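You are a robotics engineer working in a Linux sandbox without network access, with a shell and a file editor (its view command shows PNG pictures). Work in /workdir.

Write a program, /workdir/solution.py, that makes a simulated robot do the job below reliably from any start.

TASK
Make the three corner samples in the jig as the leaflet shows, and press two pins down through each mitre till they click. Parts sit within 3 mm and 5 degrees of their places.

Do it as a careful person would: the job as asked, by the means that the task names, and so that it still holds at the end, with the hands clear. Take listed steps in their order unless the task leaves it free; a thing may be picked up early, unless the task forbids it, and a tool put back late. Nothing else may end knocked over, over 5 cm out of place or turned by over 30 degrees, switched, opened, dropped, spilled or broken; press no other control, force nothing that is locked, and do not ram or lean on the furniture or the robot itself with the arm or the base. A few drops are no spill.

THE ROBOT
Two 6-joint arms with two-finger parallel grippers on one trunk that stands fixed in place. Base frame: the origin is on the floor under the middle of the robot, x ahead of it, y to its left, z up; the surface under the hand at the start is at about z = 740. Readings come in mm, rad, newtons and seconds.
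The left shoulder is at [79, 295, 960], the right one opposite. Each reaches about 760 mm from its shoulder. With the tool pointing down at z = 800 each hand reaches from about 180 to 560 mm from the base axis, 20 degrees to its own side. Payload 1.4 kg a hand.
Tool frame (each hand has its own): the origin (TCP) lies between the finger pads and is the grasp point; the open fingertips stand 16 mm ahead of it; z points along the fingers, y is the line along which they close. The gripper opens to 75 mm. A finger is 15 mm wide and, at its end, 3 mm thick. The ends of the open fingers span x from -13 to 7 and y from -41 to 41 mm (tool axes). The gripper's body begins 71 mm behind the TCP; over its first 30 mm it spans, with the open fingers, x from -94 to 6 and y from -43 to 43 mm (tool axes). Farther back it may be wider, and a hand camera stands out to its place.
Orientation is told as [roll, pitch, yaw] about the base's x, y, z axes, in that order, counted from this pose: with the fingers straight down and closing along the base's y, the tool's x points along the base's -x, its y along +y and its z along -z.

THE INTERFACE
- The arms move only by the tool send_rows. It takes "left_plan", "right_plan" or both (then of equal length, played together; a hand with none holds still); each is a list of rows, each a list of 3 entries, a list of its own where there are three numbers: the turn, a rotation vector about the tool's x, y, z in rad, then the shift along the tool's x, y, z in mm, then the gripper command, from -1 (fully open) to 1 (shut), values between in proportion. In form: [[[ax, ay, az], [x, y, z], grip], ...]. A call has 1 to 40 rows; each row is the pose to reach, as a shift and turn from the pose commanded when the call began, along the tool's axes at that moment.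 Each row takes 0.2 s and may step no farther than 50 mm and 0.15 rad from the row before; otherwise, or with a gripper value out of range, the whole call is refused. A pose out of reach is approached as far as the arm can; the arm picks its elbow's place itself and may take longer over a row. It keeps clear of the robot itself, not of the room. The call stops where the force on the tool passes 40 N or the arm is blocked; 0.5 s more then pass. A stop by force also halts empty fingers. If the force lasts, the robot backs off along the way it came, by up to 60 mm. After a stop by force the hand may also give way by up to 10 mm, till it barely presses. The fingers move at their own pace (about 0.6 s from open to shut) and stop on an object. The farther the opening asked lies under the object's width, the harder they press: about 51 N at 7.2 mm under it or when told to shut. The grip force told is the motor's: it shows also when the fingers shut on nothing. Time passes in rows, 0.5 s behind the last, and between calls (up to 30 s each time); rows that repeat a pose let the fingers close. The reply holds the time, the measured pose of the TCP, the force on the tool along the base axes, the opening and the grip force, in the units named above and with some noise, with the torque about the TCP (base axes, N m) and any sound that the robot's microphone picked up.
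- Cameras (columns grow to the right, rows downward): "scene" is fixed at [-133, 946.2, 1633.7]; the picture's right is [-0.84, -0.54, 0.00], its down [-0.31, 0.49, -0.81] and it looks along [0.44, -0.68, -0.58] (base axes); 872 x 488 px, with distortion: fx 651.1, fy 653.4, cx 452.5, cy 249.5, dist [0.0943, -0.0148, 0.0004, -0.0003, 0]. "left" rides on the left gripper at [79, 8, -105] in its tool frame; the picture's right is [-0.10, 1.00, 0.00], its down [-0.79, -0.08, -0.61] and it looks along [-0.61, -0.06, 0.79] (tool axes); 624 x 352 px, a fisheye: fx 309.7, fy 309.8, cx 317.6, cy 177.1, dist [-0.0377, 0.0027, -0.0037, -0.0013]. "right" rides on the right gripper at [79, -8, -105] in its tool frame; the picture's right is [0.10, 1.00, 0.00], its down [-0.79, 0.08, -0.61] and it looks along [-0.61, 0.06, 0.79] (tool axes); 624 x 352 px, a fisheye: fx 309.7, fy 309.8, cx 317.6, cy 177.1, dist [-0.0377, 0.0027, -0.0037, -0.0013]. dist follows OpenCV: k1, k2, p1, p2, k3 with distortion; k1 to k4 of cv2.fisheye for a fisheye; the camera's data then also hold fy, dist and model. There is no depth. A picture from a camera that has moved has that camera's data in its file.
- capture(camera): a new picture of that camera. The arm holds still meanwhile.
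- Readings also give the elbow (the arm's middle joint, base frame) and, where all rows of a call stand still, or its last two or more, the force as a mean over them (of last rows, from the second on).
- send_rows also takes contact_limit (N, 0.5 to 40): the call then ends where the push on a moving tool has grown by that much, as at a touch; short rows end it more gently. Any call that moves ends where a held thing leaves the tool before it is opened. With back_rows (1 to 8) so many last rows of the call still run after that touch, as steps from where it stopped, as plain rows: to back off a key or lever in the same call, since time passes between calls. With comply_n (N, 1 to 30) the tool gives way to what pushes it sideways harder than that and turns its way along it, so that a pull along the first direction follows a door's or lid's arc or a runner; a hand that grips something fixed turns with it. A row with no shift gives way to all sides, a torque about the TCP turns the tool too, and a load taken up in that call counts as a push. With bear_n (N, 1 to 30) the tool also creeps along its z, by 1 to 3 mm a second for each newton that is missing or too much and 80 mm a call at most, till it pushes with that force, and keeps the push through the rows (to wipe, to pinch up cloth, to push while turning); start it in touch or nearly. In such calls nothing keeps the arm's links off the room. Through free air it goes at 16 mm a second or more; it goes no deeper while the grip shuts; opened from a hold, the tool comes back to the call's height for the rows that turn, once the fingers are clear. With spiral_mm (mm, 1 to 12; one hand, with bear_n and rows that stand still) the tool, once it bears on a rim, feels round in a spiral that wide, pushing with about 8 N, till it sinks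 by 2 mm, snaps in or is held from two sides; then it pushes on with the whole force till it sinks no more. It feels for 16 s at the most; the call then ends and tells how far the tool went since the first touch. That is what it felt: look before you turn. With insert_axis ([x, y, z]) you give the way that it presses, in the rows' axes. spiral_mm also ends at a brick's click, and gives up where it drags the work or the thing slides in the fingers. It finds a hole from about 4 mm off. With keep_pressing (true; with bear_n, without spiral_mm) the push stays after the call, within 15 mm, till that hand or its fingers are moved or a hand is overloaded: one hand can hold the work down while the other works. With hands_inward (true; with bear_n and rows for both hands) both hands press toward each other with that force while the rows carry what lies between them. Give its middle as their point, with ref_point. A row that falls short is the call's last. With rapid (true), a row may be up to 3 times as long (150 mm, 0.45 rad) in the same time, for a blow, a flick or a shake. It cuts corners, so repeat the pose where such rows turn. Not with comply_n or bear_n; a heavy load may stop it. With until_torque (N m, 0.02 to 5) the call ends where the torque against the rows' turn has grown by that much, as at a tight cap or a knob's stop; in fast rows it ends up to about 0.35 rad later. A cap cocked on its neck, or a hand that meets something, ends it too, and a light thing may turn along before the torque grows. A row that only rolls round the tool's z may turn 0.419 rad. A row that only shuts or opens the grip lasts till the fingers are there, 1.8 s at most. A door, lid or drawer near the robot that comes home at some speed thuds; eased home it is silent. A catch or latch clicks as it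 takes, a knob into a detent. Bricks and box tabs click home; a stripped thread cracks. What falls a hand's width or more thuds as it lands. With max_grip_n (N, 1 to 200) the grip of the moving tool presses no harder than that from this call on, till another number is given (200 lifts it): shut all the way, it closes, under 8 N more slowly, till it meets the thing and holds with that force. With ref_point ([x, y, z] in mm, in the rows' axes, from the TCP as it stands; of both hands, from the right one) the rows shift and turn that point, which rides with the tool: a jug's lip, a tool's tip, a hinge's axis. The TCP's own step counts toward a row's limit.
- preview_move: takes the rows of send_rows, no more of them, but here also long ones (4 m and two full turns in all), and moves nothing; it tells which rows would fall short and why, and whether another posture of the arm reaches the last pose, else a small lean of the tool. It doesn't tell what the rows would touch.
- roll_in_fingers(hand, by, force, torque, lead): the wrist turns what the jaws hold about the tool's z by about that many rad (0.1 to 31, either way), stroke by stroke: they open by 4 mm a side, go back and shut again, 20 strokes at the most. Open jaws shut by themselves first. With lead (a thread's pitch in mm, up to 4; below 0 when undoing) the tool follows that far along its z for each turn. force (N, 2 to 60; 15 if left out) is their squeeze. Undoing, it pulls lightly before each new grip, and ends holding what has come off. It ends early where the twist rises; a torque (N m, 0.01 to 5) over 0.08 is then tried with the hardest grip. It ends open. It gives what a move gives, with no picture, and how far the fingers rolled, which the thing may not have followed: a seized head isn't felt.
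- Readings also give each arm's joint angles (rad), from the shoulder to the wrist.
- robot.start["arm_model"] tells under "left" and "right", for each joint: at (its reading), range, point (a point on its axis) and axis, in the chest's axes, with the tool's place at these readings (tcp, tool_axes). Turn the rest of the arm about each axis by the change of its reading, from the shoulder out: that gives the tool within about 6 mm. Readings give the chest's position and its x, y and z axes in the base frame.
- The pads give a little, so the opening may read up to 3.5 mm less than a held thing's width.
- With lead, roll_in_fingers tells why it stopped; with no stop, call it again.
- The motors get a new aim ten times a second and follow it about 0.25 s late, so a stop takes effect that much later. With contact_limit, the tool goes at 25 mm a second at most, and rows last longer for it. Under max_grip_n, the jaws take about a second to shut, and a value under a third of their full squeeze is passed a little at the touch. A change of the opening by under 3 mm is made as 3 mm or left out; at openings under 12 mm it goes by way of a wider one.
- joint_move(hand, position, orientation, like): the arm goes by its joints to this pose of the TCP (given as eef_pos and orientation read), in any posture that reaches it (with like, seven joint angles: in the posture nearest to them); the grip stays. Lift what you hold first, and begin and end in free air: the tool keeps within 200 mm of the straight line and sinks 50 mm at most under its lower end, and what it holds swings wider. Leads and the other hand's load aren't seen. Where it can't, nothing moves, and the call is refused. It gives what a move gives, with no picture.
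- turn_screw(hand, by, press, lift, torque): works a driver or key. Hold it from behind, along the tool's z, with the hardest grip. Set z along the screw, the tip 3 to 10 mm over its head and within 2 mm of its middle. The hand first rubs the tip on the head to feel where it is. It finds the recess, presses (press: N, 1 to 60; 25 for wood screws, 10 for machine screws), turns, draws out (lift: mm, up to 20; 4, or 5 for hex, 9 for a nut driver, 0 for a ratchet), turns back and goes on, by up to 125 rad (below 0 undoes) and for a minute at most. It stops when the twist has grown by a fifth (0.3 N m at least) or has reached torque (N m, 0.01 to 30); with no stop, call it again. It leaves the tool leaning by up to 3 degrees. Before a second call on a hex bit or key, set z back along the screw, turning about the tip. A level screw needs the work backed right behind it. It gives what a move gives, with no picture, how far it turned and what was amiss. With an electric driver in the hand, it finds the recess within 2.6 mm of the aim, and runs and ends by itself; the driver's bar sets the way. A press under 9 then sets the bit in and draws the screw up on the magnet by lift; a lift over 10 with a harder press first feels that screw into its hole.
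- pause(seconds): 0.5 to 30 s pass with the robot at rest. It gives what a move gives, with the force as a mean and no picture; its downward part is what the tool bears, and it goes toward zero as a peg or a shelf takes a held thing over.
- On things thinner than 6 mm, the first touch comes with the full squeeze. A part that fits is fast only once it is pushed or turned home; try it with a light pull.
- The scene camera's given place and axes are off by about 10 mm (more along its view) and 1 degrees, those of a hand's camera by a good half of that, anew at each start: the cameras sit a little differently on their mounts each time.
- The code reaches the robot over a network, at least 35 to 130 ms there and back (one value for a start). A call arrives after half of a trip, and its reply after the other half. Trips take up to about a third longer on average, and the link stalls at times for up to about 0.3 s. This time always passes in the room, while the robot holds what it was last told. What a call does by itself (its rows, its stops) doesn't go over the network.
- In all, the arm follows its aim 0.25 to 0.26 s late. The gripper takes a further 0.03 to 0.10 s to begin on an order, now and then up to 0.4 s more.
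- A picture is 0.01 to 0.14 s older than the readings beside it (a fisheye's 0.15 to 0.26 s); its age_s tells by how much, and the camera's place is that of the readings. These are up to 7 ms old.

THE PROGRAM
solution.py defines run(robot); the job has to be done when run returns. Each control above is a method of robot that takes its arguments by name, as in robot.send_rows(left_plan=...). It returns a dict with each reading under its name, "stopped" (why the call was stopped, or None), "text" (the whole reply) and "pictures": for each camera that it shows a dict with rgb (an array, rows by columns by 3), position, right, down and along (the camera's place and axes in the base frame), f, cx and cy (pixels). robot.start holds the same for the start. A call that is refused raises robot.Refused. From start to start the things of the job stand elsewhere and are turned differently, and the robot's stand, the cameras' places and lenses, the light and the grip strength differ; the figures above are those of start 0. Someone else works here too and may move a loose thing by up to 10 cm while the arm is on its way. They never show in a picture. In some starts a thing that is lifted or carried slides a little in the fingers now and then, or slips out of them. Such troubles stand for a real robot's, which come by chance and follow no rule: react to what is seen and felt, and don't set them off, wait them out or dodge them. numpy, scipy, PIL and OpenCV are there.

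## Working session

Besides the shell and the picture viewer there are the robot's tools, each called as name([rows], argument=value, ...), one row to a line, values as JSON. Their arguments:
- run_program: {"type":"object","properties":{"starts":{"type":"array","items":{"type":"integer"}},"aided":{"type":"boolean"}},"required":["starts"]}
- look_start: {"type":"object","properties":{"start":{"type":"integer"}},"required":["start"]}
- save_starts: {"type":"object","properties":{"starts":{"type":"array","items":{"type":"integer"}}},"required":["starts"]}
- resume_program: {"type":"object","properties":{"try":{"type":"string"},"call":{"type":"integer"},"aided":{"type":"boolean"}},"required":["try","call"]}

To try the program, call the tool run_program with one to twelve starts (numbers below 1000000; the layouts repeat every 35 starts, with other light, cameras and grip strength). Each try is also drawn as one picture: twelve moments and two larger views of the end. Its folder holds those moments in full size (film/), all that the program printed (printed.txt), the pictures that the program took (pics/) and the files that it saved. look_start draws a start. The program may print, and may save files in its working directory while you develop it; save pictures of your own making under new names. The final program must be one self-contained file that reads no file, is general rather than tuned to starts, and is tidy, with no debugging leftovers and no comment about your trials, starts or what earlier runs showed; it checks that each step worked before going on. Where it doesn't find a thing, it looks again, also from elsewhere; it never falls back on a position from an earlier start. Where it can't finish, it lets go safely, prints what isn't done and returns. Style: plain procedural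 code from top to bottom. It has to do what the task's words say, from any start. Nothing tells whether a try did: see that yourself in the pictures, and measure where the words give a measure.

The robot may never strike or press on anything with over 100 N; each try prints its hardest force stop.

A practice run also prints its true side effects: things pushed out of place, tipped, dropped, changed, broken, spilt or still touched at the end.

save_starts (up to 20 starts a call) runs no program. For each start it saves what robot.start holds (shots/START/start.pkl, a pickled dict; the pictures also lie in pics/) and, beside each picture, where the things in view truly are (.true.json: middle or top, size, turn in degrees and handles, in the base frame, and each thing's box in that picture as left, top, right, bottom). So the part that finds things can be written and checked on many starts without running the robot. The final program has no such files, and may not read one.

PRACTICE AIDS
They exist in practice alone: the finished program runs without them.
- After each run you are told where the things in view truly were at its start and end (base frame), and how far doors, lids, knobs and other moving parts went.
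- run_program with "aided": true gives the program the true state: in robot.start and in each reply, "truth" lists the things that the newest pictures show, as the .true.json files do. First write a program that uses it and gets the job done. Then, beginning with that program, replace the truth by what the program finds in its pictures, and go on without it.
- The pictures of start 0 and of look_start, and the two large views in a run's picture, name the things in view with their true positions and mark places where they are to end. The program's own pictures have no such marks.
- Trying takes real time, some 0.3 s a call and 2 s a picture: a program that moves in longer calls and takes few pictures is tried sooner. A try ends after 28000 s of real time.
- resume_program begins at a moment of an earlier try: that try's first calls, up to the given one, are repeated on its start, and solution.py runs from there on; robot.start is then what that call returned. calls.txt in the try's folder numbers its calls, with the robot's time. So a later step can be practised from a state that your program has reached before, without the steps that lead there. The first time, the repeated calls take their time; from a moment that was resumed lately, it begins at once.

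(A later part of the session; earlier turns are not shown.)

```bash
cd /workdir && cat src/e_plan.py src/g_legs.py
```

```text
# ---------------------------------------------------------------- keeping clear of things

def missing_legs():
    return [leg for leg in S['legs'] if leg['pose'] is None and all(S[hand]['holds'] is not leg for hand in HANDS)]


def obstacles(without=None):
    """All that stands in the room, in one set of solids."""
    items = [(S['board body'], EYE), (S['jig body'], S['jig']), (S['room body'], EYE), (S['shelf body'], inv(S['board']))]
    items += [(leg['body'], leg['pose']) for leg in S['legs'] if leg['pose'] is not None and leg is not without]
    items += [(S['pin body'], shift(top)) for top in S['pins'] if top is not None]
    items += [(S['unseen body'], EYE)] * S['seeking']
    corners = np.vstack([apply(T, body['corners']) for body, T in items])
    return {'planes': np.vstack([body['planes'][:, np.arange(8) % body['planes'].shape[1]] @ inv(T) for body, T in items]),
            'low': corners.min(1), 'high': corners.max(1), 'frame': np.vstack([apply(T, body['frame']) for body, T in items])}


def clearance(world, items, far=10.0):
    """The least distance between the items and the world's solids, up to far."""
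    least = far
    for body, T in items:
        points = apply(T, body['frame'])
        low, high = points.min(0) - far, points.max(0) + far
        near = ((world['high'] > low) & (world['low'] < high)).all(1)
        if near.any():
            others = world['frame'][world['frame'][:, 2] > low[2]]
            others = others[((others > low) & (others < high)).all(1)]
            least = min(least, depths(world['planes'][near], points).min(),
                        depths(body['planes'], apply(inv(T), others)).min(initial=far))
    return least


def hand_solids(T, gap):
    return hand_items(T, gap)[:2] + [(S['housing body'], T)]


def arm_clearance(world, hand, q):
    joints = apply(inv(S['board']), chain(hand, q)[1])
    return depths(world['planes'], np.vstack([np.linspace(joints[2], joints[3], 5), joints[4]])).min() - 50


def raised(hand, q, height):
    """Joint angles with the tool so much higher, and as much nearer as that takes."""
    T = forward(hand, q)
    inward = unit([60 - T[0, 3], 300 * SIDE[hand] - T[1, 3], 0])
    for pull in range(0, 200, 15):
        higher = inverse(hand, shift(height * UP + pull * inward) @ T)
        if joint_margins(higher).min() > 0.02:
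            return higher
    return q - [0, height / 450, 0, 0, 0, 0]


def route(hand, goal):
    """Joint angles from here to the goal, low but clear of all that is known."""
    arm, world = S[hand], obstacles()

    def room(q):
        T = tool_at(hand, q)
        held = [(arm['holds']['body'], T @ arm['grasp'])] if arm['holds'] else []
        return min(clearance(world, hand_solids(T, arm['gap']) + held, 30), arm_clearance(world, hand, q))

    ends = [(forward(hand, q)[:3, 3], room(q)) for q in (arm['q'], goal)]
    best = -np.inf, None
    for rise, fall in sorted(grid(*[[0, 40, 90, 160]] * 2).tolist(), key=sum):
        corners = [arm['q'], raised(hand, arm['q'], rise), raised(hand, goal, fall), goal]
        path = [q for a, b in zip(corners, corners[1:]) for q in between(hand, a, b, 22, 0.12)]
        spare = np.inf
        for q in path:
            place = forward(hand, q)[:3, 3]
            spare = min(spare, room(q) - min([28] + [0.7 * free - 1 + 0.12 * norm(place - end) for end, free in ends]))
            if spare < min(best[0], 0):
                break
        if spare > best[0]:
            best = spare, path
        if spare >= 0:
            break
    return best[1]


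# ---------------------------------------------------------------- choosing grasps

PAD = np.array([0.5, 0.0, 11.0])  # the point of the pads that is set on a leg
BACK_OFF = shift((0, 0, -45))
MOVE_COST = 3.0


def leg_grasps(kind):
    """Tool poses in a leg's frame, with the width that is gripped and a cost."""
    thick, wide, long = np.eye(3)[LEG_AXES[kind]]
    spots = [(thick, wide, w * wide + a * long, 17.8, 0.15 * (w > 5) + (a / 70) ** 2)
             for w in (10, 2) for a in range(-40, 31, 10) if a < 26 + w]
    spots += [(wide, thick, t * thick + a * long, 29.8, 0.3 + (a / 70) ** 2) for t in (-2, 2) for a in (-35, -20, -5, 10)]
    corners = S['leg body'][kind, 'red']['corners'].reshape(-1, 3)
    grasps = []
    for closing, other, spot, width, cost in spots:
        for angle in np.radians(np.arange(0, 360, 10)):
            z = np.cos(angle) * long + np.sin(angle) * other
            if ((corners - spot) @ z).min() > -56:
                for y in (closing, -closing):
                    R = np.column_stack([np.cross(y, z), y, z])
                    grasps.append((pose(R, spot - R @ PAD), width, cost))
    return dict(zip(('pose', 'width', 'cost'), map(np.array, zip(*grasps))))


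def posture_cost(q):
    """Grows as the arm stretches out, the wrist rolls aside or a joint nears its stop."""
    tight = np.maximum(0.35 - joint_margins(q), 0) / 0.25
    return (tight ** 2).sum(-1) + np.maximum(1.15 - q[..., 2], 0) ** 2 * 1.5 + 0.4 * (q[..., 4] - np.pi / 2) ** 2


def tools_at(place, grasps):
    """The tool's poses for grasps of a leg at a place; a skew turns each about its pads."""
    T = place['pose'] @ grasps
    pads = T[..., :3, :3] @ PAD + T[..., :3, 3]
    T[..., :3, :3] = place.get('skew', np.eye(3)) @ T[..., :3, :3]
    T[..., :3, 3] = pads - T[..., :3, :3] @ PAD
    return T


def rough_costs(place, grasps):
    """For each hand and grasp at a place: a cost by lean and posture, endless where it clearly cannot be had."""
    T = tools_at(place, grasps['pose'])
    costs = np.full((2, len(T)), np.inf, np.float32)
    lowest = (T[:, 2, :3] @ S['housing body']['corners'][:, :8].reshape(-1, 3).T).min(1) + T[:, 2, 3]
    tips = T[:, 2, 3] + 16 * T[:, 2, 2] - 6 * np.abs(T[:, 2, 0]) - np.abs(T[:, 2, 1]) * (grasps['width'] / 2 + 5)
    usable = np.nonzero((T[:, 2, 2] < 0.05) & (np.abs(T[:, 2, 1]) < 0.8) & (np.minimum(lowest, tips) > place['floor']))[0]
    lean = np.arccos(np.clip(-T[usable, 2, 2], -1, 1))
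    for k, hand in enumerate(HANDS):
        q = inverse(hand, S[hand]['stand'] @ T[usable])
        cost = place['cost'] + grasps['cost'][usable] + 0.7 * lean ** 2 + posture_cost(q) + 0.25
        costs[k, usable] = np.where(joint_margins(q).min(1) > -0.05, cost, np.inf)
    return costs.ravel()


def true_cost(world, place, hand, T, width, least=1.0):
    """What posture and nearness to things add at this tool pose; endless if the tool cannot come, grip and go."""
    way = [joints_for(hand, shift(step) @ T) for step in place['way']] + [joints_for(hand, T @ BACK_OFF)]
    q = joints_for(hand, T)
    if q is None or any(other is None for other in way) or arm_clearance(world, hand, q) < 0:
        return np.inf
    opening = width + place['spread']
    poses = [(T @ shift((0, 0, -back)), opening) for back in (0, 15, 30, 45)] + [(T, width)]
    free = 10.0
    for tool, gap in poses + [(shift(step) @ T, width) for step in place['way']]:
        free = min(free, clearance(world, hand_solids(tool, gap)))
        if free < least:
            return np.inf
    return max(map(posture_cost, way + [q])) - posture_cost(inverse(hand, S[hand]['stand'] @ T)) + (max(7 - free, 0) / 5) ** 2


def seat_places(leg):
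    """Ways to leave a leg in its seat. An upright slides down the rest of its pocket by itself. Where the arm is too
    short to hold a lying leg level, that is set askew on the near edge of its channel and tipped in."""
    if leg['kind'] == 'upright':
        return [{'pose': shift(lift * UP) @ seat(leg), 'cost': 0.05 * (lift - 20), 'spread': 9, 'floor': POCKET_RIM,
                 'way': [(0, 3, 52 - lift), (-40, 8, 58 - lift)], 'seat': True} for lift in (20, 26, 31)]
    places = []
    for tilt, extra in grid(np.radians([0, 3, 5.5, 8, 11, 14, 17, 20, 24, 28]), [0, 2]):
        x = -min(17 * tilt, 1.7) * (tilt > 0.06)
        lift = extra if x == 0 else 4.7 - 1.07 * x + extra / 2
        places.append({'pose': seat(leg) @ pose(rot_y(-tilt), (x, 0, lift)), 'cost': 12 * tilt + 0.2 * extra, 'spread': 9, 'tilt': tilt,
                       'floor': CHANNEL_RIM, 'way': [(0, 1.5, 21 - lift), (-30, 1.5, 27 - lift)], 'seat': True})
    return places


def start_places(leg, skewed):
    """The leg where it is. Jaws that come askew straighten it as they shut, which lets the arm reach farther."""
    long = leg['pose'][:3, LEG_AXES[leg['kind']][2]]
    skews = grid([0, 0.25, -0.25, 0.5, -0.5] if abs(long[2]) < 0.5 else [0], [0, 0.3, -0.3, 0.55, -0.55])
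    lift = 50 if leg['kind'] == 'upright' and norm((leg['pose'] - seat(leg))[:2, 3]) < 10 else 25
    return [{'pose': leg['pose'], 'skew': rot_z(yaw) @ rot_vec(long * roll), 'cost': (2 + 8 * np.hypot(roll, yaw)) * bool(roll or yaw),
             'spread': 14 + 30 * np.hypot(roll, yaw), 'floor': -9, 'way': [(0, 0, lift)]} for roll, yaw in (skews if skewed else skews[:1])]


def resting_places(leg, world, R):
    """Free places on the board where the leg can be set down to be gripped anew: on its square end, or as it lies."""
    standing = np.eye(3) if leg['kind'] == 'upright' else rot_x(np.pi / 2)
    up = np.eye(3)[np.abs(R[2]).argmax()] * np.sign(R[2, np.abs(R[2]).argmax()])
    level = rot_vec(unit(np.cross(R @ up, UP)) * np.arccos(np.clip(R[2] @ up, -1, 1))) @ R
    places = []
    for R in [standing] + [level] * int(standing[2] @ up < 0.5):
        height = -(leg['body']['frame'] @ R[2]).min()
        for x, y in np.vstack([grid([-120], np.arange(-240, 241, 60)), grid([-30, 50], [-245, 240])]):
            for yaw in np.radians(np.arange(0, 360, 30)):
                T = pose(rot_z(yaw) @ R, (x, y, height))
                if clearance(world, [(leg['body'], shift((0, 0, 8)) @ T)], 8) > 7:
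                    places.append({'pose': T, 'cost': 0.0, 'spread': 14, 'floor': 0, 'way': [(0, 0, 25)]})
    return places


def cheapest_moves(costs, starts, goals):
    """The cheapest chain of (place, grasp, next place) from the first rows of costs to the next ones, by way of the rest."""
    ahead = np.full(len(costs), np.inf, np.float32)
    ahead[starts:starts + goals] = 0
    layers = []
    for _ in range(1 if len(costs) == starts + goals else 4):
        carry = costs + ahead[:, None]
        total = costs + carry.min(0) + MOVE_COST
        layers.append((carry, total))
        ahead = total.min(1)
        first = ahead[:starts].copy()
        ahead[:starts], ahead[starts:starts + goals] = np.inf, 0
        if first.min() < MOVE_COST * (len(layers) + 1) + 2:
            break
    place, moves = first.argmin(), []
    for carry, total in layers[::-1]:
        if not starts <= place < starts + goals:
            grasp = total[place].argmin()
            moves.append((place, grasp, carry[:, grasp].argmin()))
            place = moves[-1][2]
    return first.min(), moves


def plan_move(leg):
    """The next move that brings the leg toward its seat: hand, grasp, width, from where and to where. None if none does."""
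    grasps, world, seats = S['grasps'][leg['kind']], obstacles(leg), seat_places(leg)
    count, found = len(grasps['cost']), None
    for skewed, by_rests in ((False, False), (False, True), (True, True)):
        starts = start_places(leg, skewed)
        places = starts + seats + (resting_places(leg, world, leg['pose'][:3, :3]) if by_rests else [])
        costs = np.array([rough_costs(place, grasps) for place in places])
        columns = np.nonzero(np.isfinite(costs).sum(0) > 1)[0]
        costs, checked = costs[:, columns], set()
        while len(columns):
            total, moves = cheapest_moves(costs, len(starts), len(seats))
            unchecked = {(place, grasp) for a, grasp, b in moves for place in (a, b)} - checked
            if total == np.inf or not unchecked:
                break
            for place, grasp in unchecked:
                k, g = divmod(columns[grasp], count)
                T = tools_at(places[place], grasps['pose'][g])
                costs[place, grasp] += true_cost(world, places[place], HANDS[k], T, grasps['width'][g]) - 0.25
            checked |= unchecked
        if len(columns) and total < np.inf:
            k, g = divmod(columns[moves[0][1]], count)
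            found = {'hand': HANDS[k], 'grasp': grasps['pose'][g], 'width': grasps['width'][g], 'from': places[moves[0][0]],
                     'to': places[moves[0][2]], 'cost': total, 'moves': len(moves), 'checked': len(checked)}
            if total < 2 * MOVE_COST + 2.5 or by_rests:
                break
    return found


def destination(hand, wanted):
    """The wanted place if the leg, as it now sits in the fingers, can be put there; else the best other one, if any."""
    arm, leg, world = S[hand], S[hand]['holds'], obstacles()
    grasp = {'pose': inv(arm['grasp'])[None], 'width': np.array([arm['width']]), 'cost': np.zeros(1)}

    def cost(place):
        return true_cost(world, place, hand, place['pose'] @ grasp['pose'][0], arm['width'], -1.5)

    if wanted and cost(wanted) < np.inf:
        return wanted
    note('  other destination')
    places = seat_places(leg) * bool(wanted and 'seat' in wanted)
    places += [dict(place, cost=20.0) for place in resting_places(leg, world, (tool_now(hand) @ arm['grasp'])[:3, :3])]
    rough = [rough_costs(place, grasp)[HANDS.index(hand)] for place in places]
    return next((places[k] for k in np.argsort(rough) if rough[k] < np.inf and cost(places[k]) < np.inf), None)


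# ---------------------------------------------------------------- getting about

def travel(hand, q):
    """Goes to joint angles on a way that is clear of things. After a stop, the arm first regains its bearings."""
    arm = S[hand]
    if arm['stopped']:
        follow(hand, between(hand, arm['q'], raised(hand, arm['q'], 60), 20))
        jump(hand, arm['q'])
    return follow(hand, route(hand, q))


def move_to(hand, T):
    q = joints_for(hand, T)
    return q is not None and travel(hand, q)


def slide_to(hand, T, step=10.0):
    path = line(hand, T, step)
    return path is not None and follow(hand, path)


def rise(hand):
    """Takes the hand up over the highest leg, while one is sought and might stand anywhere."""
    low = 150 - tool_now(hand)[2, 3]
    if low > 15 and S['seeking']:
        follow(hand, between(hand, S[hand]['q'], raised(hand, S[hand]['q'], low), 20))


def parked(hand):
    return inverse(hand, tool_pose((250, 430 * SIDE[hand], 1020), 0.5 * SIDE[hand]))


def park(hand):
    if np.abs(parked(hand) - S[hand]['q']).max() > 0.1:
        rise(hand)
        travel(hand, parked(hand))


# ---------------------------------------------------------------- handling the legs

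def fit_leg(leg, T, pictures, spread, reaches):
    """Refines a leg's pose T in located pictures; spread is its doubt along and about the board's axes."""
    others = [item for item in world_items() if item[0] is not leg['body']]
    backdrops = [seen_from(picture['pose'], others) + picture['own'] for picture in pictures]
    axes = np.kron(np.eye(2), T[:3, :3])

    def views(X):
        return [(picture, seen_from(picture['pose'], [(leg['body'], X)]) + backdrop, (0,))
                for picture, backdrop in zip(pictures, backdrops)]

    return refine(T, views, axes.T @ firmness(*spread) @ axes, reaches)


def fit_grasp(hand, picture, grasp):
    """Refines the held leg's pose in the tool's frame."""
    arm = S[hand]
    backdrop = seen_from(picture['pose'], world_items()) + seen_from(arm['mount'], hand_items(EYE, arm['gap']))
    axes = np.kron(np.eye(2), grasp[:3, :3])

    def views(X):
        return [(picture, seen_from(arm['mount'], [(arm['holds']['body'], X)]) + backdrop, (0,))]

    return refine(grasp, views, axes.T @ firmness(2, 0.4, 2, 0.01, 0.04, 0.01) @ axes, (10, 5, 3))


def still_held(hand):
    """Tells whether the leg is still in the fingers, and measures how it sits there: it may have slid."""
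    arm = S[hand]
    if arm['gap'] < 10:
        note('  LOST', arm['gap'], extra())
        arm['holds']['last seen'], arm['holds'] = tool_now(hand)[:3, 3], None
        return False
    picture = look(hand)
    fit = fit_grasp(hand, picture, arm['grasp'])
    if fit['score'] < 0.85 * arm['grasp score'] or norm(offset(fit['pose'], arm['grasp']) / np.repeat([2.5, 0.05], 3)) > 1:
        slid = [fit_grasp(hand, picture, shift((x, 0, z)) @ turned_about(PAD, (0, turn, 0)) @ arm['grasp'])
                for x, z, turn in grid([-8, 0, 8], [-4, 5], [-0.2, 0, 0.2])]
        note('  slid?', '%.2f' % fit['score'], '%.2f' % max(other['score'] for other in slid))
        fit = max([fit] + slid, key=lambda other: other['score'] + 0.06 * (other is fit))
    note('  grasp', DEV['n'], '%.2f %d' % (fit['score'], fit['due']), mm(offset(fit['pose'], arm['grasp'])))
    if fit['score'] > 0.2:
        arm['grasp'], arm['grasp score'] = fit['pose'], fit['score']
    return True


def between_pads(grasp):
    """A leg's pose in the tool's frame, once the pads have squared and centred it."""
    k = np.abs(grasp[1, :3]).argmax()
    grasp = turned_about(PAD, np.cross(grasp[:3, k] * np.sign(grasp[1, k]), (0, 1, 0))) @ grasp
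    return shift((0, -grasp[1, 3], 0)) @ grasp


def back_off(hand):
    T = tool_now(hand)
    return slide_to(hand, T @ BACK_OFF) or slide_to(hand, T @ shift((0, 0, -25)))


def pick(leg, move, fresh):
    """Grips a leg and lifts it. If it isn't there, its pose is forgotten; a fresh pose outweighs a poor close view."""
    hand, arm = move['hand'], S[move['hand']]
    arm['opening'], leg['last seen'] = move['width'] + move['from']['spread'], leg['pose'][:3, 3]
    T = tools_at(move['from'], move['grasp'])
    move_to(hand, T @ BACK_OFF)
    for _ in range(2):
        fit = fit_leg(leg, leg['pose'], [look(hand)], (3, 3, 0.3, 0.01, 0.01, 0.08), (12, 6, 3))
        note('  leg', DEV['n'], '%.2f %d' % (fit['score'], fit['due']), mm(offset(fit['pose'], leg['pose'])))
        if fit['score'] > 0.27:
            leg['pose'] = fit['pose']
        elif fit['score'] < 0.17 and not fresh:
            slide_to(hand, T @ BACK_OFF)
            leg['pose'] = None
            return False
        T = tools_at(dict(move['from'], pose=leg['pose']), move['grasp'])
        slide_to(hand, T @ shift((0, 0, -14)))
    slide_to(hand, T)
    settle(hand, T, PAD, (1.5, 1.2, 0.03), 6)
    grasp, leg['pose'] = inv(tool_now(hand)) @ leg['pose'], None
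    set_gap(hand, 0.0)
    note('  gap', arm['gap'], mm(offset(tool_now(hand), T)))
    if abs(arm['gap'] - move['width'] + 1) > 3.5:
        set_gap(hand, move['width'] + move['from']['spread'])
        back_off(hand)
        return False
    arm.update({'holds': leg, 'grasp': between_pads(grasp), 'grasp score': 0.4, 'width': move['width']})
    slide_to(hand, shift(move['from']['way'][0]) @ T)
    return still_held(hand)


def carry_to(hand, T):
    return slide_to(hand, T @ inv(S[hand]['grasp']))


def held_pose(hand):
    return tool_now(hand) @ S[hand]['grasp']


def leading(hand, point, force):
    """How far the joints' aims have to lead for a point of the tool to push with that force."""
    return board_jacobian(hand, point)[:3].T @ force / STIFFNESS * 1.13e-3


def shake(hand, point, miss, force):
    """Presses a point of the tool down lightly and urges it to all sides with a force, most of all against its miss."""
    arm = S[hand]
    sink = np.linalg.solve(board_jacobian(hand, point), [0, 0, -1, 0, 0, 0]) * [0, 1, 1, 0, 0, 0]
    middle = arm['q'] + leading(hand, point, np.r_[np.clip(-0.35 * miss[:2], -1.2, 1.2), -1.5])
    middle += friction_lead(hand, np.sign(sink) * (np.abs(sink) > 0.0007))
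    circle = [middle + leading(hand, point, [-force * np.cos(a), force * np.sin(a), 0]) for a in np.arange(9) * np.pi / 4]
    send(hand, [middle] + circle + [middle])


def hover(hand, T, point, within):
    """Brings the held leg to T, with most care for one point of it."""
    carry_to(hand, T)
    settle(hand, T @ inv(S[hand]['grasp']), apply(S[hand]['grasp'], point), (within, 1.5, 0.015), 8)


def enter_pocket(hand, place, aside):
    """Leads the held upright's foot into its pocket. Tells whether it will slide home when it is let go."""
    home, foot = seat(S[hand]['holds']), (0, 0, -50)
    hover(hand, shift((aside - 0.5, 0.5, 49)) @ home, foot, 0.8)
    carry_to(hand, shift((aside - 0.5, 0, 36)) @ home)
    for force in (1.5, 1.5, 2.5, 2.5, 0):
        miss = apply(held_pose(hand), foot) - apply(home, foot)
        note('  foot', miss, S[hand]['force'], legtruth(hand))
        if miss[2] < 39.3:
            carry_to(hand, place['pose'])
            return True
        if force:
            shake(hand, apply(S[hand]['grasp'], foot), miss - (aside, 0, 0), force)
    return miss[2] < 43.2 and norm(miss[:2]) < 4


def enter_channel(hand, place, aside):
    """Lowers the held lying leg into its channel, or onto the near edge of it. Tells whether it got there."""
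    foot, goal = (0, 0, -9), shift((aside / 2, 0, 0)) @ place['pose']
    lift = goal[2, 3] - seat(S[hand]['holds'])[2, 3]
    hover(hand, shift((0, 1, max(14 - lift, 4.5))) @ goal, foot, 0.6)
    note('  above', mm(offset(held_pose(hand), goal)))
    carry_to(hand, shift((0, 0.5, -1.5)) @ goal)
    for force in (1.5, 1.5, 0):
        miss = apply(held_pose(hand), foot) - apply(goal, foot)
        note('  down', 'tilt %.0f lift %.1f' % (np.degrees(place['tilt']), lift), miss, S[hand]['force'], legtruth(hand))
        if miss[2] < 2 and miss[0] < 2:
            return True
        if force:
            shake(hand, apply(S[hand]['grasp'], foot), miss, force)
    return miss[2] + lift < 11 and abs(miss[0]) < 4


def tip_in(hand):
    """Barely frees a lying leg that leans in its channel, and strokes its top upright with the nearer finger's tip."""
    arm = S[hand]
    set_gap(hand, arm['width'] + 3.7)
    note('  free', arm['gap'], legtruth(hand))
    T, elbow = tool_now(hand), min(arm['q'][2], 0.9)
    tip = np.array([0.3 - 6.2 * np.sign(T[2, 0]), -np.sign(T[0, 1]) * arm['gap'] / 2, 16])
    for x, z in ((-10, 110), (-3.5, 118)):
        goal = apply(S['jig'], (JIG_X + x, apply(T, tip)[1], z))
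        tools = [pose(rot_y(-more) @ T[:3, :3], goal) @ shift(-tip) for more in np.arange(0, 0.2, 0.015)]
        tool = next((tool for tool in tools if joints_toward(hand, tool)[2] > elbow), tools[-1])
        follow(hand, between(hand, arm['q'], joints_toward(hand, tool), 2.5))
        note('  tip', apply(T, tip) - (JIG_X, 0, 0), apply(tool_now(hand), tip) - (JIG_X, 0, 0), legtruth(hand))


def seat_guesses(leg):
    """Poses in which a leg may be left in its seat or stuck above it."""
    if leg['kind'] == 'upright':
        return [shift(lift * UP) @ seat(leg) for lift in range(0, 43, 7)]
    return [seat(leg) @ pose(rot_y(-tilt), (x, 0, lift))
            for tilt, x, lift in ((0, 0, 0), (0.2, -1.5, 5.5), (0.42, -2, 5.3), (0.65, -1.5, 4), (-0.25, 0.4, 1.7), (0, 0, 6))]


def check_seat(leg, pictures):
    """Looks, from more sides while that is unclear, whether the leg is all the way down in its seat, or stuck above it."""
    guesses, leg['pose'] = seat_guesses(leg), seat(leg)
    for _ in range(3):
        look_for(apply(leg['pose'], LEG_SPOTS[::20] @ LIKE_UPRIGHT[leg['kind']][:3, :3]) * (1, 1, 0) + SAMPLE_TOP * UP, 170, pictures)
        fits = [fit_leg(leg, guess, pictures, (0.3, 0.5, 0.6, 0.008, 0.015, 0.008), (5, 3)) for guess in guesses]
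        home = [norm(offset(fit['pose'], guesses[0]) / [2.5, 2.5, 2.2, 0.05, 0.09, 0.05]) < 1 for fit in fits]
        yes, no = [max([fit['score'] for fit, there in zip(fits, home) if there == side], default=0) for side in (True, False)]
        note('  sits', DEV['n'], np.array([fit['score'] for fit in fits]), np.array(home) * 1, mm(offset(fits[0]['pose'], guesses[0])), legtruth(None, leg))
        if max(yes, no) > 0.3 and abs(yes - no) > 0.07:
            break
    leg['seated'] = yes > max(no - 0.03, 0.22)
    leg['pose'] = guesses[0] if leg['seated'] else max(fits, key=lambda fit: fit['score'])['pose'] if no > 0.27 else None


def put(hand, wanted):
    """Sets the held leg down at a place or, where that cannot be done, at a resting place."""
    arm, leg, place = S[hand], S[hand]['holds'], wanted
    for attempt, aside in enumerate((0, 0, -2.5, 2.5, 0, 0)):
        place = destination(hand, place if attempt < 4 else None)
        if place is None:
            break
        for k, step in enumerate(place['way'][::-1]):
            (slide_to if k else move_to)(hand, shift(step) @ place['pose'] @ inv(arm['grasp']))
            if not still_held(hand):
                return
        if destination(hand, place) is not place:
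            continue
        if 'seat' in place:
            reached = (enter_pocket if leg['kind'] == 'upright' else enter_channel)(hand, place, aside)
        else:
            hover(hand, shift(12 * UP) @ place['pose'], (0, 0, -45 * (leg['kind'] == 'upright')), 3)
            carry_to(hand, shift(-1.5 * UP) @ place['pose'])
            reached = held_pose(hand)[2, 3] < place['pose'][2, 3] + 5
        if reached:
            break
        ease(hand)
        carry_to(hand, shift(12 * UP) @ held_pose(hand))
    ease(hand)
    leg['pose'] = held_pose(hand)
    leg['last seen'], arm['holds'] = leg['pose'][:3, 3], None
    if place and 'tilt' in place and leg['pose'][2, 3] > seat(leg)[2, 3] + 3.5:
        note('  lean', legtruth(hand, leg))
        tip_in(hand)
    set_gap(hand, arm['width'] + (place['spread'] if place else 14))
    note('  open', legtruth(hand, leg))
    back_off(hand)
    if place and 'seat' in place:
        check_seat(leg, [look(hand)])
    else:
        fit = fit_leg(leg, leg['pose'], [look(hand)], (3, 3, 3, 0.05, 0.05, 0.05), (12, 6, 3))
        note('  rests', DEV['n'], '%.2f %d' % (fit['score'], fit['due']), mm(offset(fit['pose'], leg['pose'])))
        leg['pose'] = at_rest(fit['pose']) if fit['score'] > 0.24 and 'seat' not in wanted else None


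def seat_leg(leg):
    """Brings a leg to its seat, by as many moves as that takes."""
    for _ in range(8):
        fresh = leg['pose'] is None
        if fresh:
            find_again(leg)
        move = None if leg['pose'] is None or leg['seated'] else plan_move(leg)
        note(leg['kind'], leg['colour'], 't %.0f' % S['reply']['clock'], move and describe(leg, move))
        if move is None:
            return
        park(OTHER[move['hand']])
        if pick(leg, move, fresh):
            put(move['hand'], move['to'])
        if leg['seated']:
            return
```

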